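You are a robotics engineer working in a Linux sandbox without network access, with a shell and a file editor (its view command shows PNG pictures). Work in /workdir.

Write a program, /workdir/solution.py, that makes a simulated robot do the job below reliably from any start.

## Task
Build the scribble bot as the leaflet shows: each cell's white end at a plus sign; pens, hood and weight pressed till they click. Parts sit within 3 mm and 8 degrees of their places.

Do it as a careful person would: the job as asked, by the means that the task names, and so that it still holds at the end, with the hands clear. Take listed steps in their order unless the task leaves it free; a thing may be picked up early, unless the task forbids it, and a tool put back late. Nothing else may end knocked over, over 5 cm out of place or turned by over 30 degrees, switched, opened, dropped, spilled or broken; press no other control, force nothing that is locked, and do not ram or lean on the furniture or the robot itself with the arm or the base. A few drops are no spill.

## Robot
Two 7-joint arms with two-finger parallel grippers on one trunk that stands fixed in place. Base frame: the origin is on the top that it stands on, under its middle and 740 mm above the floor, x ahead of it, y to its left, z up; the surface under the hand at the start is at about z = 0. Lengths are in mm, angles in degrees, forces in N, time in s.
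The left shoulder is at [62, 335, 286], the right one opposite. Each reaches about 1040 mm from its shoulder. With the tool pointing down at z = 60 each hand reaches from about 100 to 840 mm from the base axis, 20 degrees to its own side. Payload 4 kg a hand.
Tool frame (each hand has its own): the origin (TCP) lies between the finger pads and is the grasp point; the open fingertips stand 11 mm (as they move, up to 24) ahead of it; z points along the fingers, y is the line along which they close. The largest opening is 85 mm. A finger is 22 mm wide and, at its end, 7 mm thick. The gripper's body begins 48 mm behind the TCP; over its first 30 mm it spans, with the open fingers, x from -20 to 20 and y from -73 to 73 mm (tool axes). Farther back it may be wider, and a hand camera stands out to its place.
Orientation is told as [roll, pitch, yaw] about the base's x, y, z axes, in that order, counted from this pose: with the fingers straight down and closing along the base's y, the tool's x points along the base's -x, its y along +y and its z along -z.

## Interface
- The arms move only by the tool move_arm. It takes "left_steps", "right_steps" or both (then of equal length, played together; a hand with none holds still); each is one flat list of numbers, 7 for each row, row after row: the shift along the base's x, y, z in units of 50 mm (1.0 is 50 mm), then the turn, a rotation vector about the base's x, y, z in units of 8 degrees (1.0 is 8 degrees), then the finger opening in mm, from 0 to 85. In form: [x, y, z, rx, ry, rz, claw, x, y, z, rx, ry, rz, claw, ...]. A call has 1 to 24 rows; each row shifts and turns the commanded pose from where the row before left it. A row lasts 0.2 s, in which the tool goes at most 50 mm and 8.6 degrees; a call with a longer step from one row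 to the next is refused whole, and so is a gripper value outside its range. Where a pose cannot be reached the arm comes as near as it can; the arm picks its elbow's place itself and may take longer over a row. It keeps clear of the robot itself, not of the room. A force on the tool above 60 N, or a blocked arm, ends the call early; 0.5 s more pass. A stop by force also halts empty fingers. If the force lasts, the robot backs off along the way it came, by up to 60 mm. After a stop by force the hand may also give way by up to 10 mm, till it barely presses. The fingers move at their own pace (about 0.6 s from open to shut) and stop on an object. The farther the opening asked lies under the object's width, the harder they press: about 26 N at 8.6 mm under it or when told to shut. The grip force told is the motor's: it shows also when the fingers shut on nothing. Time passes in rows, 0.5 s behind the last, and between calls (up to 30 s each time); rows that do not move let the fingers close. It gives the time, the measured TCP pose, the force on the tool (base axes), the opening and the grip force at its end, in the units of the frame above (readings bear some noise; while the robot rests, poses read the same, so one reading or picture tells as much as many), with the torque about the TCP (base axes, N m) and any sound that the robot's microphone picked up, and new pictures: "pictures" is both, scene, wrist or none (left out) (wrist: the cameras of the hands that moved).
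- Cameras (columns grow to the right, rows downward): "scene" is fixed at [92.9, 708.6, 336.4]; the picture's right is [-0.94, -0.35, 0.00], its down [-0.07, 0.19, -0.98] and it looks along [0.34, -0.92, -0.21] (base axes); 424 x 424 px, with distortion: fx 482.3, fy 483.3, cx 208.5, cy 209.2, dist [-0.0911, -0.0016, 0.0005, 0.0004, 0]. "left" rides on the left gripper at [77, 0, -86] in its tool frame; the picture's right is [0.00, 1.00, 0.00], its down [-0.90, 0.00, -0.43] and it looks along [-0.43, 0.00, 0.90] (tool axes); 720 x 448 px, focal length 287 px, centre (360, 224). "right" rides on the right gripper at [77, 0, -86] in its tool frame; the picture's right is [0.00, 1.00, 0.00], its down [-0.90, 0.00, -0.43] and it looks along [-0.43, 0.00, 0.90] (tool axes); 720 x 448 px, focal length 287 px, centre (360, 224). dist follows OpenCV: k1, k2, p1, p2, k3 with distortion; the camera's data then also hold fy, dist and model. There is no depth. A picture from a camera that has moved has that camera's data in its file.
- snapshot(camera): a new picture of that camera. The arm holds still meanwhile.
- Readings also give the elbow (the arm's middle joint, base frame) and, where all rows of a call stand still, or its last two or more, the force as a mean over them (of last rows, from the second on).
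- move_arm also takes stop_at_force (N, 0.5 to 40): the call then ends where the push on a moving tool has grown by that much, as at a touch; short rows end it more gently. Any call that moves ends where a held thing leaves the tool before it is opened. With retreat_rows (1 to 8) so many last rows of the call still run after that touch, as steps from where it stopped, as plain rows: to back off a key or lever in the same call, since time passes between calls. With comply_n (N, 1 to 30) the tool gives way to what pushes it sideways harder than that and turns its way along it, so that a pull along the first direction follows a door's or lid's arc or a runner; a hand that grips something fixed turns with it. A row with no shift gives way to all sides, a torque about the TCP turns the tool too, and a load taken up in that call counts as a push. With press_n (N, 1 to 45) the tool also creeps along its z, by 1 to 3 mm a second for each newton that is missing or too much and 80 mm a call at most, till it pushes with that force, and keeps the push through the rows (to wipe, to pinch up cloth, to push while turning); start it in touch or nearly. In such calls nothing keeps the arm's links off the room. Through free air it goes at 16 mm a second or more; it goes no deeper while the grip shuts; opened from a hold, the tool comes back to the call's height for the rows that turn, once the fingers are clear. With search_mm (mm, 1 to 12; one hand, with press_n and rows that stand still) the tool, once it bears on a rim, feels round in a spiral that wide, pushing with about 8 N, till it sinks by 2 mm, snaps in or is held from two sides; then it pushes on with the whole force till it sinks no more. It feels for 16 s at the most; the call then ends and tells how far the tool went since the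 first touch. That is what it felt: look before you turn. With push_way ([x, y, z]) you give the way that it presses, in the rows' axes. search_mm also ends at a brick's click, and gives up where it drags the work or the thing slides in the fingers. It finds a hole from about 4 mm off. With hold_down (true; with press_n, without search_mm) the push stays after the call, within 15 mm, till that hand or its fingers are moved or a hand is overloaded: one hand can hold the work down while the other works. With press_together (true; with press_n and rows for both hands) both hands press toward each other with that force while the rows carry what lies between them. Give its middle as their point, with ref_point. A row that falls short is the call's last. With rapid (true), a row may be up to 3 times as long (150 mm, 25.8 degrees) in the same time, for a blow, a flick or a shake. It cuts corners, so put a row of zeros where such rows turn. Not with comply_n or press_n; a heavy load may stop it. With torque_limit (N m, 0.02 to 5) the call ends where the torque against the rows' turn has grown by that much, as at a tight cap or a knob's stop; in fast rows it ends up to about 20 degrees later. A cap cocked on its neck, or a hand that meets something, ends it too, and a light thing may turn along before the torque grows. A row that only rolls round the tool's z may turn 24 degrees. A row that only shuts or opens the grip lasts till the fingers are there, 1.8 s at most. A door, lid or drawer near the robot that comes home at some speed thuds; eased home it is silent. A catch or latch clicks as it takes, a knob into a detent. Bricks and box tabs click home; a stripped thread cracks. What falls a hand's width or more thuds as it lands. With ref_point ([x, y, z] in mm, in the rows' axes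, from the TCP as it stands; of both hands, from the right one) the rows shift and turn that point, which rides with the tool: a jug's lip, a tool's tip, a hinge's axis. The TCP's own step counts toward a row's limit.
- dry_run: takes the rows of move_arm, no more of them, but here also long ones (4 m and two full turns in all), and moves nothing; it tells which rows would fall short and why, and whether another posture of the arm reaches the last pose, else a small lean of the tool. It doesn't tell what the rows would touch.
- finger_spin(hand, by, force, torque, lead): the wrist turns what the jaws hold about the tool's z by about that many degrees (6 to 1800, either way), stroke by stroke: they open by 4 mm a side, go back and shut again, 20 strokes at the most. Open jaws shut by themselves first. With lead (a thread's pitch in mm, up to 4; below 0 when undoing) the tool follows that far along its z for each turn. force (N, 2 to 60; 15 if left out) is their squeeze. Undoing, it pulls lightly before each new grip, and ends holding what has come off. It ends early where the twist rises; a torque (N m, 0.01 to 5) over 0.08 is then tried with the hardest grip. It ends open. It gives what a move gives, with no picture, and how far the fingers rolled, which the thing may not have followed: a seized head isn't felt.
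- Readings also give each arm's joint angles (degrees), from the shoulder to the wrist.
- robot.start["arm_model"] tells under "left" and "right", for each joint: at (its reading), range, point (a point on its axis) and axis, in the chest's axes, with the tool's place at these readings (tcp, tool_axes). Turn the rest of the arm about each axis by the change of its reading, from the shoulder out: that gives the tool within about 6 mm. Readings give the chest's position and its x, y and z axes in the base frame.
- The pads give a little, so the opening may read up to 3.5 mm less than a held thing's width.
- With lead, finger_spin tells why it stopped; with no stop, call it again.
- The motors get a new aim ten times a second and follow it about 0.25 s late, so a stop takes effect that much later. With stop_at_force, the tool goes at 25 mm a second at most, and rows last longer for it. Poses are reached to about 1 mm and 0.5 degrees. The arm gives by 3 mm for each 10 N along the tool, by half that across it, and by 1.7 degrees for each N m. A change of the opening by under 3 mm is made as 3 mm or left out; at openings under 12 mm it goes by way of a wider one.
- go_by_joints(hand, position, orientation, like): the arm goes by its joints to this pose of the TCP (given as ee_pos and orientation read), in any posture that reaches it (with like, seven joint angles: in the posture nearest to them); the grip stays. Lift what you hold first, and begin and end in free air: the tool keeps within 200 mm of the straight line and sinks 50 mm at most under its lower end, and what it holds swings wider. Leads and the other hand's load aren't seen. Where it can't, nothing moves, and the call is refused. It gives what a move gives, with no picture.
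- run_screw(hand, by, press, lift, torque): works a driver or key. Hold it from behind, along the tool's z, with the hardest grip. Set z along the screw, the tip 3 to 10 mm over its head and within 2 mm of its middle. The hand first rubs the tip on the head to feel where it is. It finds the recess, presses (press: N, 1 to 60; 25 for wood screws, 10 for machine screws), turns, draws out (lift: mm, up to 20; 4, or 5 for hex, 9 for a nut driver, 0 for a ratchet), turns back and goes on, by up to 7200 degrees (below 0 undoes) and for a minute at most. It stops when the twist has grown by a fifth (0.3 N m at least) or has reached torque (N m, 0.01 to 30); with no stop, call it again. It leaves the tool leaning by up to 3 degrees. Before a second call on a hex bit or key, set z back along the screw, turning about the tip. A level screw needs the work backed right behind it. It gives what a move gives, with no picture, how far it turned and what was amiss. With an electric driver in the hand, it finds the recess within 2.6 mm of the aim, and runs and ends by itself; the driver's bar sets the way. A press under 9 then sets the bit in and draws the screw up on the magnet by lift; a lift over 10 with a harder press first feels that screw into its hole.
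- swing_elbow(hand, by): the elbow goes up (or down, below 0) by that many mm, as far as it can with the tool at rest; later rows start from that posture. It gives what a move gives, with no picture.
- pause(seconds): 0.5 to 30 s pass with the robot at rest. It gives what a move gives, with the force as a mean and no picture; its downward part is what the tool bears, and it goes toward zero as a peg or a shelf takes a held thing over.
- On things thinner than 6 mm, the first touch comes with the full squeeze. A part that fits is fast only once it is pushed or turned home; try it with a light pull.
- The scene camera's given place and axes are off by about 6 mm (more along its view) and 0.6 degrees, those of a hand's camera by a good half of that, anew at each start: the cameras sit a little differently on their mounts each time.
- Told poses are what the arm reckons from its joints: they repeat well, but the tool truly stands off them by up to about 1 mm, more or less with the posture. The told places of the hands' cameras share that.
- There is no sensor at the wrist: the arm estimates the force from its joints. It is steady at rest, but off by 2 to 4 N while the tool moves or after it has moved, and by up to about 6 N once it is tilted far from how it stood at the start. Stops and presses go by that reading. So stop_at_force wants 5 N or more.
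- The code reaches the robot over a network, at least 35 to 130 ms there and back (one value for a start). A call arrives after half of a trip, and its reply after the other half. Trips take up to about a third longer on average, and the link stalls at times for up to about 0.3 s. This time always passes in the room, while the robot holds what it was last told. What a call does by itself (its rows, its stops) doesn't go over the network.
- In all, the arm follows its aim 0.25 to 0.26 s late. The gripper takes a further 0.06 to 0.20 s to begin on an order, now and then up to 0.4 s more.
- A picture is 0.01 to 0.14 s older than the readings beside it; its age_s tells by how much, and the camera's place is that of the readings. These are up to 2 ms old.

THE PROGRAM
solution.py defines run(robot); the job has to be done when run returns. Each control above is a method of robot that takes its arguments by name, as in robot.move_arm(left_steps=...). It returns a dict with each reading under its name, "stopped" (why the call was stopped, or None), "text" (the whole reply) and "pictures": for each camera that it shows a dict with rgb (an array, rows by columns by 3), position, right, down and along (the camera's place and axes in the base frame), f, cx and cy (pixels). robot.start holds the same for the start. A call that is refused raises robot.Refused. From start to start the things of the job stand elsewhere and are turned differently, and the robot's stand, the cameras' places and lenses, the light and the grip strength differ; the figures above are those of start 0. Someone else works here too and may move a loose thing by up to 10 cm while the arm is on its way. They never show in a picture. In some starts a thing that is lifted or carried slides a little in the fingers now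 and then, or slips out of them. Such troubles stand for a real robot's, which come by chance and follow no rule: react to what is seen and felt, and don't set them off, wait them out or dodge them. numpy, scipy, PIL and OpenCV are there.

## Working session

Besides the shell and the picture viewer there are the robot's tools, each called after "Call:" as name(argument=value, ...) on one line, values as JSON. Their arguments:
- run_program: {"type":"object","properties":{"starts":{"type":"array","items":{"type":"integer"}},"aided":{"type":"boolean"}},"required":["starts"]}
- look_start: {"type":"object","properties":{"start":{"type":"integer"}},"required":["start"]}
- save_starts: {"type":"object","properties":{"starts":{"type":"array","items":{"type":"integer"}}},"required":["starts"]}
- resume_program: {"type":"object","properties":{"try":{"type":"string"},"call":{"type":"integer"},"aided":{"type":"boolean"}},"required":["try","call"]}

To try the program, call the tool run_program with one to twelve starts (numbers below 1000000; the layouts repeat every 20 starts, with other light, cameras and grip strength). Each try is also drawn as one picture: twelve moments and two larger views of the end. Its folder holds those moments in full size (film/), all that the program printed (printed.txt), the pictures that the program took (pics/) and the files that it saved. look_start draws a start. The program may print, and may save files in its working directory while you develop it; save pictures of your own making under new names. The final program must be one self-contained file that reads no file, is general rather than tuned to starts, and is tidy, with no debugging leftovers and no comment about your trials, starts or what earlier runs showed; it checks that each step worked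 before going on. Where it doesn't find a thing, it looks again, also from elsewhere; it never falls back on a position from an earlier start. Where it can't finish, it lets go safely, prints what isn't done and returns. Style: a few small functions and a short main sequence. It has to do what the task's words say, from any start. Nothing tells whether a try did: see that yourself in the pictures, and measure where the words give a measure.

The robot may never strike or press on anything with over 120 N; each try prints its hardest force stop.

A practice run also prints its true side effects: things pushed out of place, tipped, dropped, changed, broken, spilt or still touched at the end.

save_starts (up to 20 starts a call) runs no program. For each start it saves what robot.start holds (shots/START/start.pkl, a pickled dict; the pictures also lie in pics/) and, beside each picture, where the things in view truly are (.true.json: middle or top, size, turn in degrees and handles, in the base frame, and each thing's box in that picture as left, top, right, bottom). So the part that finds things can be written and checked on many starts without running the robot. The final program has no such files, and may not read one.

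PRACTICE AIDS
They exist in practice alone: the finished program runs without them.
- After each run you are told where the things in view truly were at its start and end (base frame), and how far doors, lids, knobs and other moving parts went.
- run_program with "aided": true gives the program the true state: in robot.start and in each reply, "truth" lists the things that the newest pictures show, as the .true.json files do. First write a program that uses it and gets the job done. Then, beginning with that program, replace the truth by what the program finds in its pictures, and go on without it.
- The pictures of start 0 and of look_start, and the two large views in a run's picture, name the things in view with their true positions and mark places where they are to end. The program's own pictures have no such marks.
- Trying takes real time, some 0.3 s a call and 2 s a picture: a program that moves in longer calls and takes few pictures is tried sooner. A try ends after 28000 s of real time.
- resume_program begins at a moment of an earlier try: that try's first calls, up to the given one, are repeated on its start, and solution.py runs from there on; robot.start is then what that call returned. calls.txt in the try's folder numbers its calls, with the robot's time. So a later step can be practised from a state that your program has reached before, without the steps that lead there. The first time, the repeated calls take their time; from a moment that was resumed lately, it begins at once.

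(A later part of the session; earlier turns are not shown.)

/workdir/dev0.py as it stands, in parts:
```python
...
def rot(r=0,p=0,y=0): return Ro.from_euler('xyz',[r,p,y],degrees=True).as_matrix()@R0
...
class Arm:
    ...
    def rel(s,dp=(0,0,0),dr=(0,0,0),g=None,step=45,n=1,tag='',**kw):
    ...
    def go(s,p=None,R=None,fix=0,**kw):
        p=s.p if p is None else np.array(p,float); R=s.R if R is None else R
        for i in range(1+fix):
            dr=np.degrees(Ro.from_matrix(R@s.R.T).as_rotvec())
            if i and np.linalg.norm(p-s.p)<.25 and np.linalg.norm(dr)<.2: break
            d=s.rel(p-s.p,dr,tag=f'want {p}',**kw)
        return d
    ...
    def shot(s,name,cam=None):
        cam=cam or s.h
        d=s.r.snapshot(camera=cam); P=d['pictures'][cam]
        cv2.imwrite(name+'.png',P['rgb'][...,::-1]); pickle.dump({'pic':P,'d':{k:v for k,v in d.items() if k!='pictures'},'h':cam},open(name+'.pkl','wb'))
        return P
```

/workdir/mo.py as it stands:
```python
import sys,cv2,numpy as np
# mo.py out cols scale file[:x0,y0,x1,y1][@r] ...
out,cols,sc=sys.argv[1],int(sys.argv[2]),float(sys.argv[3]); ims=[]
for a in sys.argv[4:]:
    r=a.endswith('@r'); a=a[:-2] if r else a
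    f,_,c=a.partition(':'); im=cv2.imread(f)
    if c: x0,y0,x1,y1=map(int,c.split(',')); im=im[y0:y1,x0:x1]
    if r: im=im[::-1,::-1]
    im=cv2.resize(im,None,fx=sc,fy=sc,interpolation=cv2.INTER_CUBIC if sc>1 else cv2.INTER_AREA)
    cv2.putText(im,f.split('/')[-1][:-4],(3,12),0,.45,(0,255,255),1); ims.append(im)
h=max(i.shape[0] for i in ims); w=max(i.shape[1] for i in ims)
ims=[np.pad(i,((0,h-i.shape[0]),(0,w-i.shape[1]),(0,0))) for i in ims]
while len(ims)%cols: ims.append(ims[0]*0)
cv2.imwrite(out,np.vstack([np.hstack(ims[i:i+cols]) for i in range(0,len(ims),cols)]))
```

```bash
cd /workdir; cat > pr.sh <<'E'
#!/bin/bash
sed -E -e "s/'stops so far[^']*',? ?//g" -e 's/stopped in row [0-9]+ \([a-z]+ hand\): the force on the tool changed.*got.*/TOUCH/' -e 's/\[\]//' -e "s/'size': [^]]*\], //" -e 's/  +/ /g' -e 's/hand out of reach, approached as far as the arm can//' "$1/printed.txt" | cut -c1-${2:-210}
E
chmod +x pr.sh; ./pr.sh runs/005_start0 | head -112 | grep -v -E 'rel \[ ?0. 0. 1[0-9][0-9]| (170|200|220|300|330)\. ?\] at'
```

```text
TRUTH {'name': 'round cell', 'centre': [300.0, 177.0, 19.0], 'yaw': 159.0, 'tilt': 0, 'foot_top_z': [12.0, 26.0]}
l t=6.2 want [300. 177. 58.] at [300. 177.1 58. ] [-0.1, 0.3, -21.1] F [ 1. -0.2 1.8] w 30.0 gf 0.0 
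l t=7.6 want [300. 177. 38.] at [299.8 176.6 38.1] [0.3, -0.3, -20.6] F [ 1.3 -1. 0.9] w 30.0 gf 0.1 
l t=8.8 rel [0. 0. 0.] at [299.7 176.8 37.8] [0.3, -0.3, -20.6] F [ 0.8 -1. 1.1] w 14.0 gf 25.5 
l t=12.7 want [346. -17.8 125. ] at [347.5 -17.9 124.3] [0.0, -0.1, -90.1] F [ 1.3 0.4 -0.4] w 14.0 gf 25.8 
l t=15.4 rel [ 0. 0. -40.] at [346.7 -17.5 87.9] [0.0, -0.1, -90.1] F [1.4 0.5 1.2] w 14.0 gf 26.6 TOUCH
l t=16.7 rel [0. 0. 0.] at [346.7 -17.7 87.6] [0.1, -0.4, -90.0] F [ 0.2 2.9 11.2] w 14.0 gf 25.8 
l t=18.1 rel [0. 0. 0.] at [346.6 -17.6 87.6] [0.2, -0.4, -90.0] F [1. 0.2 0.5] w 18.9 gf 0.1 
l t=19.1 rel [ 0. 0. 70.] at [346.6 -17.6 152.5] [0.0, -0.1, -90.0] F [ 0.4 -0.3 -0.8] w 18.9 gf 0.0 
l t=20.5 rel [0. 0. 0.] at [346.4 -17.5 152.6] [0.0, 0.0, -90.1] F [ 1.1 -0.4 -0.5] w 85.2 gf 0.1 
TRUTH {'name': 'round cell', 'centre': [346.0, -18.0, 69.0], 'yaw': 90.0, 'tilt': 0, 'foot_top_z': [62.0, 76.0]}
TRUTH {'name': 'round cell', 'centre': [261.0, 22.0, 19.0], 'yaw': -129.0, 'tilt': 0, 'foot_top_z': [12.0, 26.0]}
l t=27.6 want [261. 22. 58.] at [261.9 21.1 92.3] [0.3, -0.1, 50.8] F [0.9 0. 0.9] w 22.0 gf 0.0 stopped in row 3 (left hand): the force on the tool passed its limit at 60 N (the readings are from after the sto
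l t=28.7 want [261. 22. 38.] at [262.4 20.7 92.1] [-0.1, -0.1, 50.9] F [0.7 0. 1.2] w 22.4 gf 0.6 TOUCH
l t=29.9 rel [0. 0. 0.] at [262. 21.6 92. ] [0.4, -0.3, 50.9] F [0.8 0. 0.1] w 0.0 gf 19.6 
l t=32.9 want [314. -17.8 125. ] at [314.4 -17.2 124.8] [0.4, 0.3, 90.3] F [ 0.4 -0.6 -0.6] w 0.0 gf 18.8 
l t=35.2 rel [ 0. 0. -40.] at [314.1 -17.7 85.8] [0.2, 0.3, 90.1] F [ 0.3 -0.4 2.2] w 0.0 gf 19.2 
l t=36.2 rel [0. 0. 0.] at [313.2 -17.8 86. ] [0.2, 0.3, 90.1] F [-0.8 -0.3 3.4] w 18.9 gf 0.1 
l t=37.1 rel [ 0. 0. 70.] at [314.5 -17.4 155.3] [0.0, 0.4, 90.1] F [ 1.3 -0.6 -0.5] w 18.9 gf 0.1 
l t=38.5 rel [0. 0. 0.] at [314.6 -17.5 155. ] [0.1, 0.3, 90.1] F [ 0.5 -0.4 -0.8] w 85.2 gf 0.0 
TRUTH {'name': 'round cell', 'centre': [346.0, -18.0, 69.0], 'yaw': 90.0, 'tilt': 0, 'foot_top_z': [62.0, 76.0]}
TRUTH {'name': 'shaker motor', 'centre': [405.0, -245.0, 41.0], 'yaw': -164.0, 'tilt': 0, 'foot_top_z': [12.0, 70.0]}
r t=48.5 want [ 405. -245. 80.] at [ 404.6 -245.3 79.7] [-0.3, 0.3, -90.0] F [-1.4 1.6 0.6] w 50.4 gf 0.0 
r t=49.9 want [ 405. -245. 60.] at [ 404.3 -244.9 60.3] [-0.2, -0.1, -90.0] F [-0.2 2.6 1.2] w 50.4 gf 0.0 
r t=51.0 rel [0. 0. 0.] at [ 404.6 -244.5 60.5] [0.1, 0.0, -90.0] F [0.9 1.9 0. ] w 27.6 gf 25.6 
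r t=54.0 want [330. -72. 140.] at [329.8 -71.4 139.8] [0.1, -0.1, -90.0] F [0.2 1.9 0.7] w 27.6 gf 25.9 
r t=56.3 rel [ 0. 0. -40.] at [330.2 -72. 111.1] [0.1, 0.0, -90.0] F [-0.2 -0.6 3.6] w 27.6 gf 26.0 TOUCH
r t=58.0 rel [0. 0. 0.] at [330.2 -71.9 111.1] [0.1, 0.0, -90.0] F [-1.3 -1.9 10.8] w 27.6 gf 25.9 
r t=59.5 rel [0. 0. 0.] at [330.2 -72. 111.1] [0.1, 0.0, -90.0] F [ 0.2 -0.4 2.9] w 45.6 gf 0.0 
r t=60.4 rel [ 0. 0. 70.] at [329.9 -72.9 177.4] [0.2, 0.1, -90.0] F [0.3 1.6 0.8] w 45.6 gf 0.2 
TRUTH {'name': 'shaker motor', 'centre': [331.0, -72.0, 91.0], 'yaw': -164.0, 'tilt': 0, 'foot_top_z': [63.0, 120.0]}
TRUTH {'name': 'motor hood', 'centre': [380.0, -348.0, 29.0], 'yaw': 31.0, 'tilt': 0, 'foot_top_z': [12.0, 45.0]}
r t=65.2 want [ 380. -348. 64.6] at [ 380.3 -348.5 65.3] [-0.2, 0.2, -89.8] F [0.8 2.6 1.6] w 65.7 gf 0.0 
r t=66.6 want [ 380. -348. 44.6] at [ 379.9 -347.4 44.4] [-0.1, 0.2, -89.9] F [0.2 2.8 2.2] w 65.7 gf 0.0 
r t=68.3 rel [0. 0. 0.] at [ 379.8 -347.5 44.3] [-0.1, 0.2, -89.9] F [0.1 2.9 2.1] w 40.8 gf 25.9 
r t=71.7 want [330. -72. 162.] at [331. -72. 160.5] [0.1, -0.1, -90.0] F [-1.2 1. -0.2] w 40.8 gf 25.5 
r t=74.6 rel [ 0. 0. -65.] at [331. -72.5 115.1] [0.2, 0.1, -90.0] F [0.4 1.7 0.7] w 40.8 gf 25.4 TOUCH
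r t=76.1 press 8 at [330.8 -72.2 109.3] [0.2, 0.1, -89.9] F [-3.2 2.2 10.5] w 40.8 gf 25.4 
r t=77.5 press 12 at [330.9 -72.1 109.2] [0.2, 0.1, -89.9] F [-3.3 2.2 10.6] w 40.8 gf 25.5 
r t=78.9 press 16 at [331. -71.9 109.1] [0.2, 0.1, -89.9] F [-4.6 0.9 17.8] w 40.8 gf 25.7 
r t=80.3 press 20 at [330.7 -72.1 108. ] [0.1, 0.1, -89.9] F [-4. 0.9 18.1] w 40.8 gf 25.3 ['heard: snap', ]
r t=81.7 press 25 at [330.7 -72.1 107.5] [0.2, 0.1, -89.9] F [-5. 0.1 24. ] w 40.8 gf 25.5 
r t=83.1 rel [0. 0. 0.] at [330.5 -71.8 107.6] [0.2, 0.1, -90.0] F [-0.1 2.8 -0.3] w 60.1 gf 0.1 
r t=84.1 rel [ 0. 0. 70.] at [330.8 -72.8 168. ] [0.3, 0.2, -90.0] F [-0.3 2.4 1.9] w 60.1 gf 0.1 
TRUTH {'name': 'motor hood', 'centre': [331.0, -72.0, 93.0], 'yaw': 31.0, 'tilt': 0, 'foot_top_z': [76.0, 109.0]}
TRUTH {'name': 'green felt pen', 'centre': [385.0, 105.0, 57.0], 'yaw': -90.0, 'tilt': 0, 'foot_top_z': [12.0, 102.0]}
l t=91.9 want [385. 105. 124.4] at [385.1 104.7 124.5] [0.0, 0.0, 90.1] F [ 0.6 -0.3 0.2] w 34.8 gf 0.2 
l t=93.3 want [385. 105. 104.4] at [385. 105.3 104.5] [-0.1, 0.1, 90.1] F [0.5 0.9 0.2] w 34.8 gf 0.1 
l t=94.5 rel [0. 0. 0.] at [385. 105.3 104.7] [-0.1, 0.1, 89.6] F [0.6 1.1 0.4] w 14.0 gf 25.8 
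l t=95.8 rel [ 0. 0. 95.6] at [385.1 105.2 200.4] [-0.1, 0.0, 89.6] F [ 0.8 -0.3 -0.4] w 14.0 gf 25.9 
l t=98.2 want [ 330. -112. 172.] at [ 329.8 -111.3 171.9] [0.1, 0.2, 89.8] F [-0.9 -0.3 0.5] w 13.7 gf 26.0 
l t=100.1 rel [ 0. 0. -72.] at [ 331.4 -111.1 153.9] [-0.1, 0.4, 89.7] F [ 1.6 -1.3 -0.1] w 13.7 gf 26.0 TOUCH
l t=101.6 press 8 at [ 331. -112. 154.2] [-0.1, 0.2, 89.8] F [ 1. -0.3 7.4] w 13.7 gf 25.3 
l t=103.0 press 12 at [ 330.8 -112.9 153.9] [-0.3, 0.2, 89.8] F [ 0.4 -0.2 11.6] w 13.7 gf 26.0 
l t=104.4 press 16 at [ 330.9 -114.2 153.1] [-0.5, 0.4, 89.8] F [ 0.6 -1.1 15.6] w 13.7 gf 25.3 ['heard: pop', ]
l t=105.8 press 20 at [ 331.7 -115.9 151.1] [-0.7, 0.9, 89.8] F [ 2.3 -4. 17.3] w 14.0 gf 25.8 ['heard: snap', ]
l t=107.2 press 25 at [ 331.7 -117.9 149.9] [-0.8, 1.2, 89.7] F [ 1. -5.7 23.2] w 14.0 gf 25.6 
l t=108.7 rel [0. 0. 0.] at [ 331.5 -118. 149.7] [-0.8, 1.2, 89.7] F [ 0.2 -1.2 0.5] w 29.6 gf 0.1 
l t=109.7 rel [ 0. 0. 90.] at [ 330.6 -111.1 224.7] [-0.1, 0.5, 89.8] F [ 1. 1.1 -0.7] w 29.6 gf 0.1 
TRUTH {'name': 'green felt pen', 'centre': [395.0, -140.0, 20.0], 'yaw': -175.0, 'tilt': 87, 'foot_top_z': [7.0, 32.0]}
TRUTH {'name': 'blue felt pen', 'centre': [385.0, 160.0, 57.0], 'yaw': -90.0, 'tilt': 0, 'foot_top_z': [12.0, 102.0]}
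l t=113.8 want [385. 160. 124.4] at [385.4 160.4 124.7] [0.2, -0.1, 89.8] F [ 1.1 -0.2 0.9] w 34.8 gf 0.2 
l t=115.2 want [385. 160. 104.4] at [384.6 159.7 104.2] [0.2, -0.1, 89.8] F [0.6 0.3 0.8] w 34.8 gf 0.1 
l t=116.4 rel [0. 0. 0.] at [384.9 159.7 104.4] [-0.2, -0.2, 90.1] F [0.9 0.5 1.3] w 14.0 gf 25.9 
l t=117.6 rel [ 0. 0. 95.6] at [384.3 159.9 199.9] [-0.2, -0.2, 90.1] F [1.4 0.7 0. ] w 14.0 gf 25.4 
l t=120.2 want [378. -1.5 172. ] at [377.4 -1.1 171.4] [0.1, -0.4, 89.8] F [-0.4 0.1 -0.2] w 14.0 gf 25.7 
l t=123.9 rel [ 0. 0. -72.] at [378. -1.2 107.7] [0.0, -0.4, 89.8] F [ 0.4 -0.2 0.2] w 14.0 gf 25.6 TOUCH
l t=125.5 press 8 at [378. -1.6 107.5] [-0.1, -0.4, 89.8] F [-0.3 0.3 8. ] w 14.0 gf 25.8 
l t=126.8 press 12 at [378. -1.6 107.4] [-0.1, -0.4, 89.8] F [-0.9 1.1 11.8] w 14.0 gf 25.7 
l t=128.2 press 16 at [378. -1.7 107.3] [-0.2, -0.4, 89.8] F [-1.7 1.9 15.7] w 14.0 gf 26.0 
l t=129.6 press 20 at [378. -1.6 106.4] [-0.1, -0.4, 89.8] F [-3.1 4.7 20.7] w 14.0 gf 25.8 ['heard: snap', ]
l t=131.0 press 25 at [378. -1.7 106.1] [-0.3, -0.4, 89.8] F [-3.6 4.4 25.8] w 14.0 gf 26.1 
l t=132.4 rel [0. 0. 0.] at [377.8 -1.6 106. ] [-0.3, -0.3, 89.7] F [ 0.9 -0.8 -0.2] w 29.6 gf 0.0 
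l t=133.6 rel [ 0. 0. 90.] at [377.4 -1.2 184.1] [-0.3, -0.2, 89.8] F [0.4 0.7 0.6] w 29.6 gf 0.1 
TRUTH {'name': 'blue felt pen', 'centre': [378.0, -1.0, 59.0], 'yaw': -90.0, 'tilt': 0, 'foot_top_z': [14.0, 104.0]}
TRUTH {'name': 'red felt pen', 'centre': [385.0, 215.0, 57.0], 'yaw': -90.0, 'tilt': 0, 'foot_top_z': [12.0, 102.0]}
l t=137.3 want [385. 215. 124.4] at [384.4 215.2 124.9] [-0.1, -0.2, 90.1] F [ 1.5 -0.5 -0.5] w 35.6 gf 0.1 
l t=138.7 want [385. 215. 104.4] at [385.3 214.7 103.8] [-0.1, -0.2, 90.1] F [ 0.9 -0.2 0.4] w 35.6 gf 0.1 
l t=139.9 rel [0. 0. 0.] at [385.4 214.7 104.1] [-0.2, -0.2, 90.1] F [ 1. -0.2 0.6] w 14.0 gf 25.8 
l t=141.1 rel [ 0. 0. 95.6] at [384.9 215. 199.9] [-0.1, 0.0, 90.1] F [ 0.7 -0.3 0.2] w 14.0 gf 25.5 
l t=143.8 want [282. -1.5 172. ] at [282.3 -1.3 171.7] [-0.1, 0.0, 90.0] F [0.6 0.2 1.4] w 14.0 gf 25.6 
l t=147.7 rel [ 0. 0. -72.] at [282.2 -0.9 107.2] [-0.1, -0.1, 90.1] F [ 1. -0.4 1.5] w 14.0 gf 25.7 TOUCH
l t=149.2 press 8 at [282.6 -1.3 107. ] [-0.2, -0.1, 90.1] F [0.4 1. 7.7] w 14.0 gf 25.7 
l t=150.6 press 12 at [282.6 -1.7 107.1] [-0.2, -0.1, 90.1] F [-0.4 2. 12.1] w 14.0 gf 25.9 
l t=151.9 press 16 at [282.3 -1.5 106.3] [-0.2, -0.2, 90.1] F [-1.7 2.7 14.4] w 14.0 gf 25.5 ['heard: snap', ]
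l t=153.3 press 20 at [282.3 -1.6 106.3] [-0.2, -0.1, 90.0] F [-1.6 3.7 18.9] w 14.0 gf 25.9 
l t=154.7 press 25 at [282.3 -1.7 106. ] [-0.2, -0.1, 90.0] F [-2.5 5. 24.8] w 14.0 gf 26.0 
l t=156.2 rel [0. 0. 0.] at [282.2 -1.4 105.9] [-0.1, 0.0, 90.1] F [ 1.1 -0.5 0.1] w 29.6 gf 0.1 
```

```bash
cd /workdir; R=runs/005_start0; C=230,60,490,320; python3 mo.py v/a.png 5 1.1 $R/cell_a.png:$C $R/cell_b.png:$C $R/cell_c.png:$C $R/motor_a.png:$C $R/motor_b.png:$C $R/hood_a.png:$C $R/hood_b.png:$C $R/hood_c.png:$C $R/green_a.png:$C $R/green_b.png:$C $R/blue_a.png:$C $R/blue_b.png:$C $R/red_a.png:$C $R/red_b.png:$C $R/weight_c.png:$C
```

```text
(no output)
```

View /workdir/v/a.png

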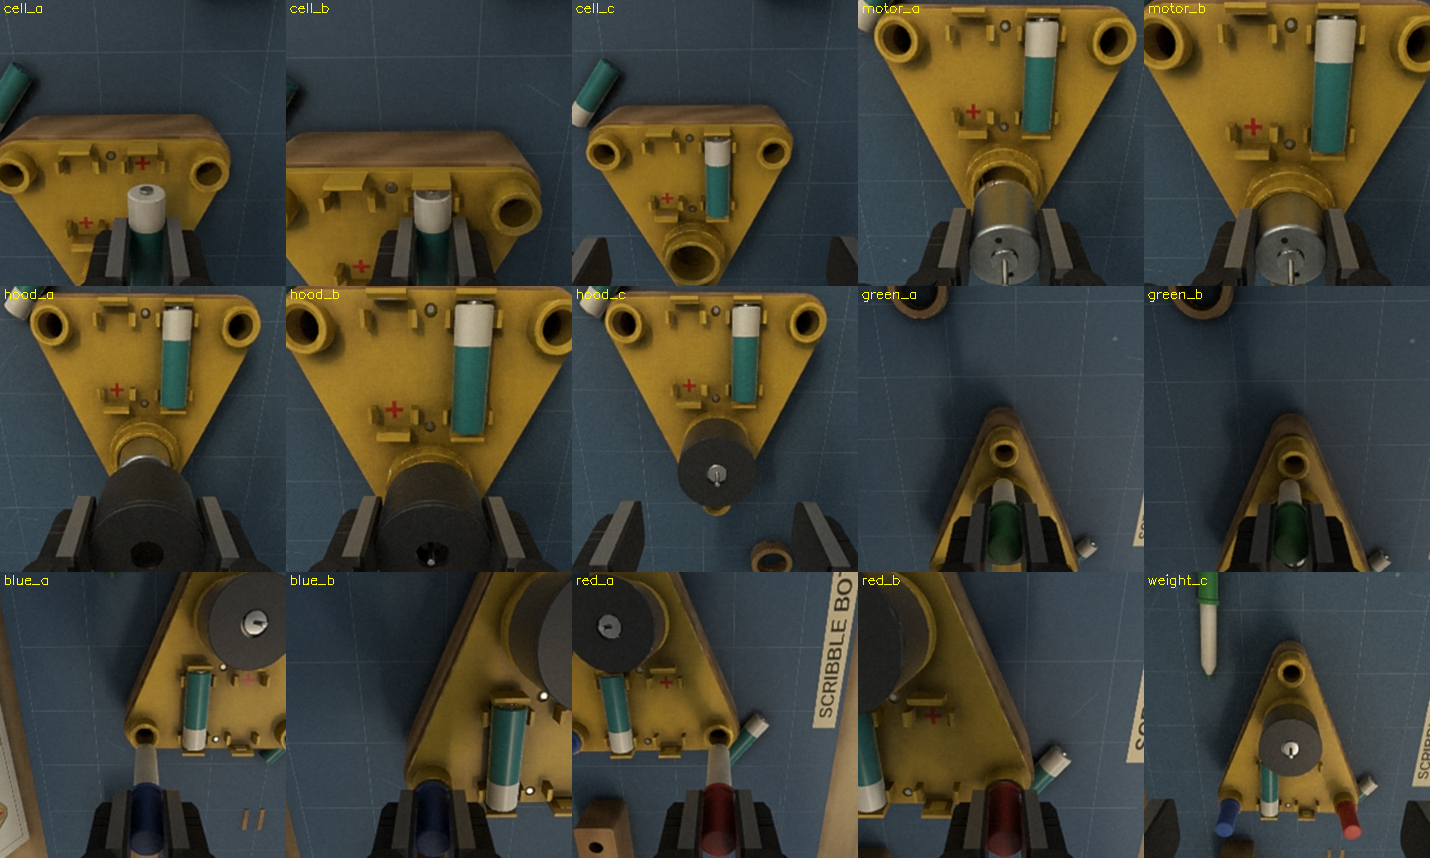

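```bash
cd /workdir
grep -n -E ' 15[6-9]\.| 16[0-3]\.' runs/005_start0/calls.txt
cat dev0.py > solution.py; cat >> solution.py <<'E'
def truth(A,name):
    d=A.r.snapshot(camera=A.h); T=[t for t in d['truth'] if name in t['name']]
    print('TRUTH',T[0] if T else None); return T[0] if T else None
def run(robot):
    L=Arm(robot,'left'); Rr=Arm(robot,'right'); B=np.array([329.3,-49.3,0.])
    L.go([330,0,260]); Rr.go([480,-480,330],rot(0,0,-60))
    L.go([275,-262,200],rot(0,0,150),g=85); t=truth(L,'weight'); truth(L,'shaker')
    a=np.radians(t['yaw']); p=np.array([*t['centre'][:2],13+24.4])
    L.go(p+[0,0,60],rot(0,0,150),g=30); L.shot('w0'); L.go(p+[0,0,10],rot(0,0,150)); L.go(p,rot(0,0,150),stop_at_force=10); L.shot('w1'); L.rel(g=0); L.shot('w2')
    L.rel([0,0,150]); L.shot('w3')
    R=rot(0,0,270); L.go(B+[0,-31,190],rot(0,0,210)); L.go(B+[0,-31,165],R); L.shot('w4')
    for k,(dx,dy) in enumerate([(3.5,0),(2.5,0),(1.7,0),(1,0),(0,2.5),(0,1.5),(0,0)]):
        L.go(B+[dx,-31+dy,150],R); 
        if k==0: L.shot('w5')
        L.rel([0,0,-14],step=3,stop_at_force=5); L.rel(n=3,press_n=6); L.rel([0,0,14]); truth(L,'weight'); truth(L,'shaker')
    L.go(B+[0,-31,150],R); L.rel([0,0,-20],step=3,stop_at_force=5)
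    for f in (6,9,12,16,20): L.rel(n=4,press_n=f,tag=f'press {f}')
    L.shot('w6'); L.rel(g=30); L.rel([0,0,70]); L.rel(g=85); L.shot('w7'); truth(L,'weight')
E
```

```text
129:129 156.2 s move_arm
130:130 157.2 s move_arm
131:131 157.3 s snapshot
132:132 160.3 s move_arm
133:133 162.6 s move_arm
134:134 162.7 s snapshot
```

Call:
resume_program(try="runs/005_start0", call=132, aided=true)

```text
start 0: the program ran to its end; ended at 225 s after 73 calls; force stops 1, the hardest at 60 N; side effects: none; picture: runs/006_start0/film.png
truly, at the start (base frame, mm): round cell middle [300.0, 177.0, 19.0], turned 159.0 degrees; round cell middle [261.0, 22.0, 19.0], turned -129.0 degrees; shaker motor middle [405.0, -245.0, 41.0], turned -164.0 degrees; red felt pen middle [385.0, 215.0, 57.0], turned -90.0 degrees; blue felt pen middle [385.0, 160.0, 57.0], turned -90.0 degrees; green felt pen middle [385.0, 105.0, 57.0], turned -90.0 degrees; motor hood middle [380.0, -348.0, 29.0], turned 31.0 degrees; wobble weight middle [255.0, -282.0, 18.0], turned 150.0 degrees; bot deck middle [330.0, -57.0, 71.0], turned -90.0 degrees; bot leaflet middle [595.0, -71.0, 133.0], turned -90.0 degrees; blue club t-shirt middle [620.0, -462.0, 37.0], its own corners (two of the hem, then the upper outer ends) [[633.0, -529.0, 2.0], [602.0, -485.0, 2.0], [611.0, -352.0, 1.0], [684.0, -476.0, 5.0]], the middle of its top edge [627.0, -425.0, 56.0], 17% lying open; blue project board middle [330.0, -50.0, 31.0], turned -90.0 degrees
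truly, at the end (base frame, mm): round cell middle [346.0, -17.0, 69.0], turned 89.0 degrees; round cell middle [261.0, 22.0, 19.0], turned -129.0 degrees; red felt pen middle [282.0, -1.0, 59.0], turned -90.0 degrees; blue felt pen middle [378.0, -2.0, 59.0], turned -92.0 degrees; green felt pen middle [395.0, -140.0, 20.0], turned -176.0 degrees; motor hood middle [330.0, -71.0, 93.0], turned 30.0 degrees; wobble weight middle [330.0, -81.0, 118.0], turned -90.0 degrees; bot deck middle [330.0, -57.0, 71.0], turned -91.0 degrees; blue project board middle [330.0, -50.0, 31.0], turned -90.0 degrees; bot leaflet middle [595.0, -71.0, 133.0], turned -90.0 degrees; blue club t-shirt middle [620.0, -462.0, 37.0], its own corners (two of the hem, then the upper outer ends) [[633.0, -529.0, 2.0], [602.0, -485.0, 2.0], [611.0, -352.0, 1.0], [684.0, -476.0, 5.0]], the middle of its top edge [627.0, -425.0, 56.0], 17% lying open
 as far along as the tool got"]
l t=210.3 rel [0. 0. 0.] at [329.6 -81.  141.1] [-0.1, 0.0, -90.1] F [-0.3 -0.4  6.5] w 14.8 gf 26.1  ['stops so far: 1, the hardest at 60 N']
l t=211.1 rel [ 0.  0. 14.] at [329.  -80.1 152.8] [-0.2, -0.1, -90.1] F [ 1.6  0.3 -0.5] w 14.8 gf 25.7  ['stops so far: 1, the hardest at 60 N']
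TRUTH {'name': 'wobble weight', 'centre': [329.0, -80.0, 131.0], 'size': [32.0, 15.0, 12.0], 'yaw': -90.0, 'tilt': 3, 'foot_top_z': [125.0, 138.0]}
TRUTH {'name': 'shaker motor', 'centre': [329.0, -71.0, 91.0], 'size': [28.0, 28.0, 57.0], 'yaw': -164.0, 'tilt': 0, 'foot_top_z': [63.0, 120.0]}
l t=212.1 want [329.3 -80.3 150. ] at [329.5 -80.6 149.7] [0.1, 0.0, -90.1] F [ 1.6 -0.2  0.8] w 14.8 gf 25.9  ['stops so far: 1, the hardest at 60 N']
l t=213.7 rel [  0.   0. -20.] at [329.7 -80.6 142.1] [0.3, 0.2, -90.1] F [1.7 0.1 2.2] w 14.8 gf 25.5 stopped in row 5 (left hand): the force on the tool changed by as much as was asked; the commanded pose now lies on the row's line, as far along as the tool got ['stops so far: 1, the hardest at 60 N', "stopped in row 5 (left hand): the force on the tool changed by as much as was asked; the commanded pose now lies on the row's line, as far along as the tool got"]
l t=215.1 press 6 at [329.8 -80.7 141.3] [0.3, 0.3, -90.1] F [1.6 0.7 5.4] w 14.8 gf 25.5  ['stops so far: 1, the hardest at 60 N']
l t=216.5 press 9 at [329.9 -81.2 140.7] [0.3, 0.3, -90.1] F [0.9 1.  8.3] w 14.8 gf 25.8  ['stops so far: 1, the hardest at 60 N']
l t=217.8 press 12 at [329.7 -81.4 140. ] [0.4, 0.1, -90.1] F [ 0.4  1.3 12.1] w 14.8 gf 25.7  ['stops so far: 1, the hardest at 60 N']
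l t=219.2 press 16 at [329.9 -81.7 139.8] [0.4, 0.0, -90.1] F [-0.3  2.4 15.8] w 14.8 gf 25.8  ['stops so far: 1, the hardest at 60 N']
l t=220.6 press 20 at [330.2 -82.2 138.6] [0.5, -0.2, -90.1] F [-0.9  1.8 18.5] w 14.8 gf 25.2  ['heard: snap', 'stops so far: 1, the hardest at 60 N']
l t=222.2 rel [0. 0. 0.] at [330.1 -82.3 138.6] [0.5, -0.3, -90.2] F [ 1.6 -0.2  1.3] w 29.6 gf 0.1  ['stops so far: 1, the hardest at 60 N']
l t=223.3 rel [ 0.  0. 70.] at [329.6 -80.5 199.4] [0.3, 0.1, -90.2] F [ 0.1 -0.2  0.8] w 29.6 gf 0.1  ['stops so far: 1, the hardest at 60 N']
l t=224.5 rel [0. 0. 0.] at [329.5 -80.5 199.1] [0.3, 0.1, -90.2] F [ 0.1 -0.2  0.8] w 85.2 gf 0.0  ['stops so far: 1, the hardest at 60 N']
TRUTH {'name': 'wobble weight', 'centre': [330.0, -81.0, 118.0], 'size': [32.0, 15.0, 12.0], 'yaw': -90.0, 'tilt': 0, 'foot_top_z': [112.0, 124.0]}
```

```bash
cd /workdir; ./pr.sh runs/006_start0 150 | grep -v -E "rel \[ 0. 0. 14|shaker|150. \] at" | head -32; R=runs/006_start0; C=280,150,440,320; python3 mo.py v/a.png 4 2 $R/w0.png:280,100,440,270 $R/w1.png:$C $R/w2.png:$C $R/w3.png:$C $R/w4.png:$C $R/w5.png:$C $R/w6.png:$C $R/w7.png:280,100,440,270
```

```text
l t=162.8 want [330. 0. 260.] at [330.1 -0. 260.3] [0.1, 0.0, -0.1] F [ 1.7 0.6 -0.2] w 29.6 gf 0.0 
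r t=164.2 want [ 480. -480. 330.] at [ 480.1 -479.5 330.1] [0.2, 0.1, -60.2] F [-0.1 3.4 1. ] w 60.1 gf 0.0 
l t=168.6 want [ 275. -262. 200.] at [ 274.7 -261.6 199.4] [0.0, -0.2, 150.1] F [ 0.3 0.4 -0.7] w 84.8 gf 0.0 
TRUTH {'name': 'wobble weight', 'centre': [255.0, -282.0, 18.0], 'yaw': 150.0, 'tilt': 0, 'foot_top_z': [12.0, 24.0]}
l t=171.3 want [ 255. -282. 97.4] at [ 254.5 -283.8 97.6] [-0.1, 0.2, 149.7] F [ 0.8 0.1 -0.3] w 30.4 gf 0.1 
l t=172.4 want [ 255. -282. 47.4] at [ 255.1 -281.8 46.9] [-0.3, -0.1, 150.2] F [ 1. -0.5 1. ] w 30.4 gf 0.2 
l t=173.4 want [ 255. -282. 37.4] at [ 255.1 -281.7 37.5] [0.5, 0.1, 150.2] F [1. 0.4 0.4] w 30.4 gf 0.1 
l t=174.7 rel [0. 0. 0.] at [ 255.4 -281.4 37.1] [0.4, 0.0, 150.2] F [0.7 0. 0.3] w 14.8 gf 26.0 
l t=176.2 rel [ 0. 0. 150.] at [ 254.6 -281.5 187.2] [0.4, -0.1, 150.2] F [ 0.1 -1.1 -0.8] w 14.8 gf 25.5 
l t=178.5 want [329.3 -80.3 190. ] at [329.2 -80.7 190.6] [-0.1, -0.1, -150.3] F [0.4 0.2 1.2] w 14.8 gf 26.0 
l t=180.7 want [329.3 -80.3 165. ] at [328.9 -80.1 164.2] [0.0, 0.4, -90.3] F [ 0.2 -0.5 0.9] w 14.8 gf 25.8 
l t=183.0 rel [ 0. 0. -14.] at [333.2 -80.4 148.2] [0.1, -0.2, -89.8] F [1.4 0.4 1.4] w 14.8 gf 25.6 TOUCH
l t=184.2 rel [0. 0. 0.] at [333.3 -80.6 148.2] [0.2, -0.2, -89.8] F [0.6 1.4 6.6] w 14.8 gf 25.9 
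TRUTH {'name': 'wobble weight', 'centre': [333.0, -80.0, 138.0], 'yaw': -90.0, 'tilt': 4, 'foot_top_z': [131.0, 145.0]}
l t=187.2 rel [ 0. 0. -14.] at [331.7 -80.5 148.4] [0.1, -0.2, -89.8] F [ 0.2 -0.3 0.8] w 14.8 gf 26.1 TOUCH
l t=188.4 rel [0. 0. 0.] at [331.8 -80.7 148.4] [0.2, -0.1, -89.8] F [-0.6 0.6 6. ] w 14.8 gf 26.5 
TRUTH {'name': 'wobble weight', 'centre': [332.0, -80.0, 138.0], 'yaw': -90.0, 'tilt': 4, 'foot_top_z': [131.0, 145.0]}
l t=191.8 rel [ 0. 0. -14.] at [331.5 -80.5 148.1] [0.3, 0.1, -90.1] F [0.5 0.2 0.5] w 14.8 gf 26.0 TOUCH
l t=192.9 rel [0. 0. 0.] at [331.6 -80.8 148.2] [0.3, 0.1, -90.1] F [-0.5 1.6 7.4] w 14.8 gf 26.1 
TRUTH {'name': 'wobble weight', 'centre': [332.0, -80.0, 137.0], 'yaw': -90.0, 'tilt': 3, 'foot_top_z': [130.0, 144.0]}
l t=196.0 rel [ 0. 0. -14.] at [330.3 -80.1 147.3] [-0.2, -0.1, -90.1] F [ 0.9 -0.7 2.1] w 14.8 gf 26.1 TOUCH
l t=197.2 rel [0. 0. 0.] at [330.2 -80.4 147.1] [-0.2, -0.1, -90.1] F [ 0. -0.2 5.7] w 14.8 gf 25.9 
TRUTH {'name': 'wobble weight', 'centre': [330.0, -80.0, 137.0], 'yaw': -90.0, 'tilt': 4, 'foot_top_z': [130.0, 145.0]}
l t=200.3 rel [ 0. 0. -14.] at [329.9 -77.9 148. ] [-0.2, -0.1, -90.1] F [ 1.1 -0.3 -0.2] w 14.8 gf 26.0 TOUCH
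l t=201.4 rel [0. 0. 0.] at [330.1 -78.2 148.1] [-0.1, -0.1, -90.1] F [0.1 1.1 6.9] w 14.8 gf 25.6 
TRUTH {'name': 'wobble weight', 'centre': [330.0, -78.0, 136.0], 'yaw': -90.0, 'tilt': 4, 'foot_top_z': [129.0, 143.0]}
l t=204.5 rel [ 0. 0. -14.] at [329.4 -79.2 148. ] [0.3, 0.1, -89.6] F [ 0.8 -0.1 0.6] w 14.8 gf 25.9 TOUCH
l t=205.7 rel [0. 0. 0.] at [329.5 -79.5 148. ] [0.4, 0.0, -89.6] F [0.1 0.9 5.9] w 14.8 gf 26.1 
TRUTH {'name': 'wobble weight', 'centre': [329.0, -78.0, 138.0], 'yaw': -90.0, 'tilt': 3, 'foot_top_z': [131.0, 145.0]}
l t=209.2 rel [ 0. 0. -14.] at [329.4 -80.4 142.2] [-0.2, -0.1, -90.1] F [ 0.3 -1.5 0.6] w 14.8 gf 25.8 TOUCH
l t=210.3 rel [0. 0. 0.] at [329.6 -81. 141.1] [-0.1, 0.0, -90.1] F [-0.3 -0.4 6.5] w 14.8 gf 26.1 
TRUTH {'name': 'wobble weight', 'centre': [329.0, -80.0, 131.0], 'yaw': -90.0, 'tilt': 3, 'foot_top_z': [125.0, 138.0]}
```

View /workdir/v/a.png

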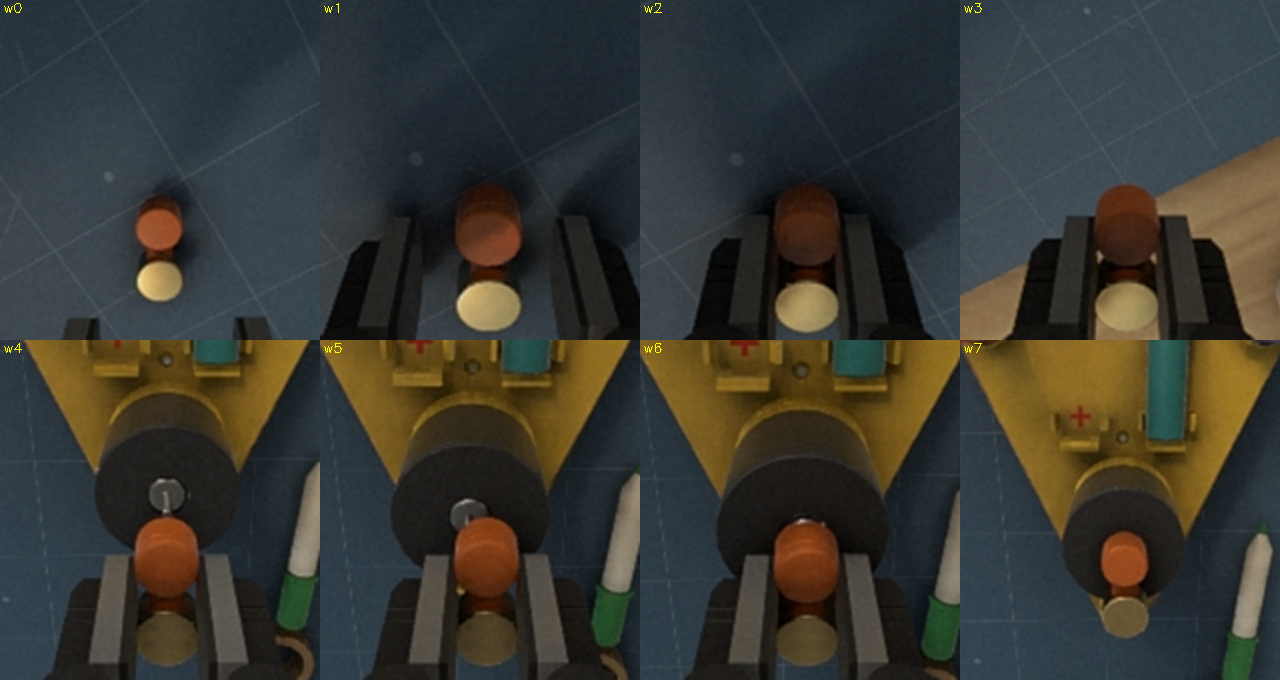

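```bash
cd /workdir
mkdir -p src; cat > src/a_head.py <<'E'
"""Builds the scribble bot: cells, motor, hood, pens and weight, in the leaflet's order.

Parts are found by colour and measured by fitting their shapes to the hand cameras' pictures.
Lengths are in mm, angles in degrees, forces in N; poses are in the robot's base frame.
"""
from collections import namedtuple

import cv2
import numpy as np
from scipy.optimize import least_squares
from scipy.spatial.transform import Rotation

UP = np.array([0., 0., 1.])


class Trouble(Exception):
    """A step did not work."""


# ---------------------------------------------------------------- geometry

def unit(v):
    return v / (np.linalg.norm(v, axis=-1, keepdims=True) + 1e-9)


def turn(vector):
    """Rotation matrix of a rotation vector in degrees."""
    return Rotation.from_rotvec(np.asarray(vector, float), degrees=True).as_matrix()


def heading(v):
    return np.degrees(np.arctan2(v[1], v[0]))


def angle(a, b):
    return np.degrees(np.arccos(np.clip(unit(a) @ unit(b), -1, 1)))


def swing(a, b):
    """The shortest rotation that takes direction a to direction b."""
    return turn(unit(np.cross(a, b) + [1e-7, 0, 0]) * angle(a, b))


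class Pose(namedtuple('Pose', 'p R')):
    """A frame: its origin and its axes as columns."""

    def __call__(self, points):
        return np.asarray(points, float) @ self.R.T + self.p

    def __matmul__(self, other):
        return Pose(self(other.p), self.R @ other.R)

    def inverse(self):
        return Pose(-self.p @ self.R, self.R.T)

    def moved(self, shift, rotation=(0, 0, 0)):
        return Pose(self.p + shift, turn(rotation) @ self.R)

    def at_height(self, z):
        return Pose(np.r_[self.p[:2], z], self.R)

    @property
    def axis(self):
        return self.R[:, 2]


def pointing_down(position, yaw, lean=0):
    """A tool pose with the fingers down, leant about the line along which they close."""
    return Pose(np.asarray(position, float), turn(UP * yaw) @ turn([0, 180 + lean, 0]))


E
cat > src/b_hand.py <<'E'
# ---------------------------------------------------------------- the hands

class Hand:
    """One arm: its readings, its commanded pose and its camera's calibration."""

    def __init__(self, robot, side):
        self.robot, self.side = robot, side
        self.sign = 1 if side == 'left' else -1
        start = robot.start
        self.shoulder = np.add(start['chest position'], start['arm_model'][side]['point'][1])
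        self.read(start)
        self.aim, self.opening = self.pose, min(self.width, 85)
        self.yaw = heading(self.pose.R[:, 1]) - 90
        self.mount = self.pose.inverse() @ camera_pose(start['pictures'][side])
        self.lens = np.zeros(7)  # corrections to the camera's place, turn and focal length

    def read(self, reply):
        angles = Rotation.from_euler('xyz', reply[self.side + '_orientation'], degrees=True)
        self.pose = Pose(np.array(reply[self.side + '_ee_pos']), angles.as_matrix() @ turn([0, 180, 0]))
        self.width = reply[self.side + '_grip_width']
        self.force = np.array(reply[self.side + '_wrist_force'])
        self.reply = reply

    def wrist_turn(self, pose):
        """How far the wrist is turned at a pose, 0 to 360: it can't pass through 0."""
        return self.sign * (heading(pose.R[:, 1]) - 90 - heading(pose.p - self.shoulder)) % 360

    def rows(self, path, step=45, arc=8):
        """Rows through the poses of a path, turning the way round that the wrist allows."""
        rows, last, yaw = [], self.aim, self.yaw
        for pose in path:
            middle = heading(pose.p - self.shoulder) + 180 * self.sign
            change = (heading(pose.R[:, 1]) - 90 - yaw + 180) % 360 - 180
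            if abs(yaw + change - middle) > 215:
                change -= 360 * np.sign(yaw + change - middle)
            tilt = Rotation.from_matrix(turn(-UP * change) @ pose.R @ last.R.T).as_rotvec(degrees=True)
            sweep = abs(change) + np.linalg.norm(tilt)
            n = int(max(1, np.ceil(np.linalg.norm(pose.p - last.p) / step), np.ceil(sweep / arc)))
            ways = [turn(UP * change * k / n) @ turn(tilt * k / n) for k in range(n + 1)]
            for a, b in zip(ways, ways[1:]):
                rotation = Rotation.from_matrix(b @ a.T).as_rotvec(degrees=True)
                rows.append([*(pose.p - last.p) / n / 50, *rotation / 8, self.opening])
            last, yaw = pose, yaw + change
        return rows, yaw

    def steps(self, rows):
        return {self.side + '_steps': [float(value) for row in rows for value in row]}

    def can_follow(self, path):
        rows = self.rows(path, step=400, arc=60)[0]
        try:
            return 'fall short' not in self.robot.dry_run(**self.steps(rows))['text']
        except self.robot.Refused:
            return False

    def move(self, *path, opening=None, step=45, rest=0, **options):
        """Follows a path, then rests for some rows. Tells whether it got through unhindered."""
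        self.opening = self.opening if opening is None else float(np.clip(opening, 0, 85))
        rows, yaw = self.rows(path, step)
        rows += [[0] * 6 + [self.opening]] * rest
        for first in range(0, len(rows), 24):
            self.read(self.robot.move_arm(**self.steps(rows[first:first + 24]), **options))
            done = not self.reply['stopped'] and 'out of reach' not in self.reply['text']
            for row in rows[first:first + 24]:
                self.yaw += 8 * row[5] * done
            if not done:
                break
        self.aim = path[-1] if path else self.aim
        error = Rotation.from_matrix(self.pose.R @ self.aim.R.T).as_rotvec(degrees=True)
        trust = 1 if not done or np.linalg.norm(self.pose.p - self.aim.p) > 1.5 else 0.3
        self.aim = self.aim.moved(trust * (self.pose.p - self.aim.p), trust * error)
        self.yaw += (heading(self.aim.R[:, 1]) - 90 - self.yaw + 180) % 360 - 180
        return done

    def look(self):
        self.read(self.robot.pause(seconds=0.5))
        return View(self, self.robot.snapshot(camera=self.side)['pictures'][self.side])


def camera_pose(picture):
    axes = np.array([picture['right'], picture['down'], picture['along']]).T
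    return Pose(np.array(picture['position']), Rotation.from_matrix(axes).as_matrix())


E
cat > collect.py <<'E'
import pickle
class View:
    n=0
    def __init__(s,hand,pic):
        s.d=dict(pic={k:v for k,v in pic.items() if k!='rgb'},side=hand.side,pose=tuple(hand.pose),width=hand.width,mount=tuple(hand.mount),truth=hand.reply.get('truth')); s.rgb=pic['rgb']
def run(robot):
    H={s:Hand(robot,s) for s in('left','right')}; LOG=[]; ext=[0,0]
    T=robot.start['truth']; B=np.r_[[t for t in T if 'deck' in t['name']][0]['centre'][:2],0]+[0,7,0]
    seen={}
    def go(h,*p,**k):
        ok=h.move(*p,**k); e=h.reply[h.side+'_elbow'][1]-B[1]; ext[0]=min(ext[0],e); ext[1]=max(ext[1],e)
        if not ok: print('FAIL',h.side,p[-1].p,h.yaw,h.reply['stopped'],[l for l in h.reply['text'].split('\n') if 'reach' in l])
        return ok
    def shot(h,tag):
        p0=h.pose.p; h.read(robot.pause(seconds=0.5)); r=robot.snapshot(camera=h.side); h.reply['truth']=r['truth']
        v=View(h,r['pictures'][h.side]); v.d['tag']=tag; v.d['file']=f'v{len(LOG):02d}_{tag}.png'; cv2.imwrite(v.d['file'],v.rgb[...,::-1]); LOG.append(v.d)
        v.d['drift']=h.pose.p-p0; v.d['err']=h.pose.p-h.aim.p
        for t in r['truth']:
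            if any(k in t['name'] for k in('cell','motor','weight')): seen[t['name'],tuple(t['centre'])]=t
    def park(h): go(h,pointing_down([480,B[1]+h.sign*400,380],90*h.sign))
    def sight(at,dist,yaw,lean):
        P=pointing_down([0,0,0],yaw,lean); return Pose(at-P(np.array([77,0,-87])+dist*np.array([-.22,0,.975])),P.R)
    park(H['right'])
    for h in H.values():
        az=heading(B-h.shoulder)
        for k,(t,lean) in enumerate([(45,20),(135,-15),(225,20),(315,0)]):
            go(h,sight(B+[0,0,70],195,az+h.sign*t,lean),opening=85); shot(h,'cal')
        for dx,dy in [(-10,10),(70,170),(-70,330)]:
            go(h,pointing_down(B+[dx,h.sign*(dy+43),272],90*h.sign,20)); shot(h,'survey')
        park(h)
    parts=list(seen.values())+[t for t in LOG[4]['truth'] if 'blue felt' in t['name']]
    last=None
    for t in sorted(parts,key=lambda t:t['centre'][1]):
        c=np.array(t['centre']); opts=[]
        for h in H.values():
            for yaw in range(0,360,30):
                path=[pointing_down(np.r_[c[:2],150 if c[2]<50 else 175]+turn(UP*yaw)@[d,0,0],yaw) for d in(80,-25)]
                dist=[np.linalg.norm(p.p+[0,0,310]-h.shoulder) for p in path]
                if min(dist)>255 and max(dist)<725 and max(p.p[0] for p in path)<B[0]+200:
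                    opts.append((abs(h.wrist_turn(path[0])-150)+300*(h.sign*c[1]<0)+np.random.rand()*150,h,path))
        for cost,h,path in sorted(opts,key=lambda o:o[0])[:8]:
            if last not in(None,h): park(last); last=None
            path=[h.aim.at_height(max(h.aim.p[2],180)),path[0].at_height(180)]+path
            if h.can_follow(path):
                go(h,*path[:3]); shot(h,t['name'].split()[-1]); go(h,path[3]); shot(h,t['name'].split()[-1]); last=h; break
            print('dry no',t['name'],c,h.side,h.wrist_turn(path[2]))
        else: print('NO LOOK',t)
    pickle.dump(LOG,open('log.pkl','wb')); print('elbows',ext,'drift',np.abs([l['drift'] for l in LOG]).max(0),'err',np.std([l['err'] for l in LOG],0))
E
cat src/a_head.py src/b_hand.py collect.py > solution.py; python3 -c "import solution"
```

```text
(no output)
```

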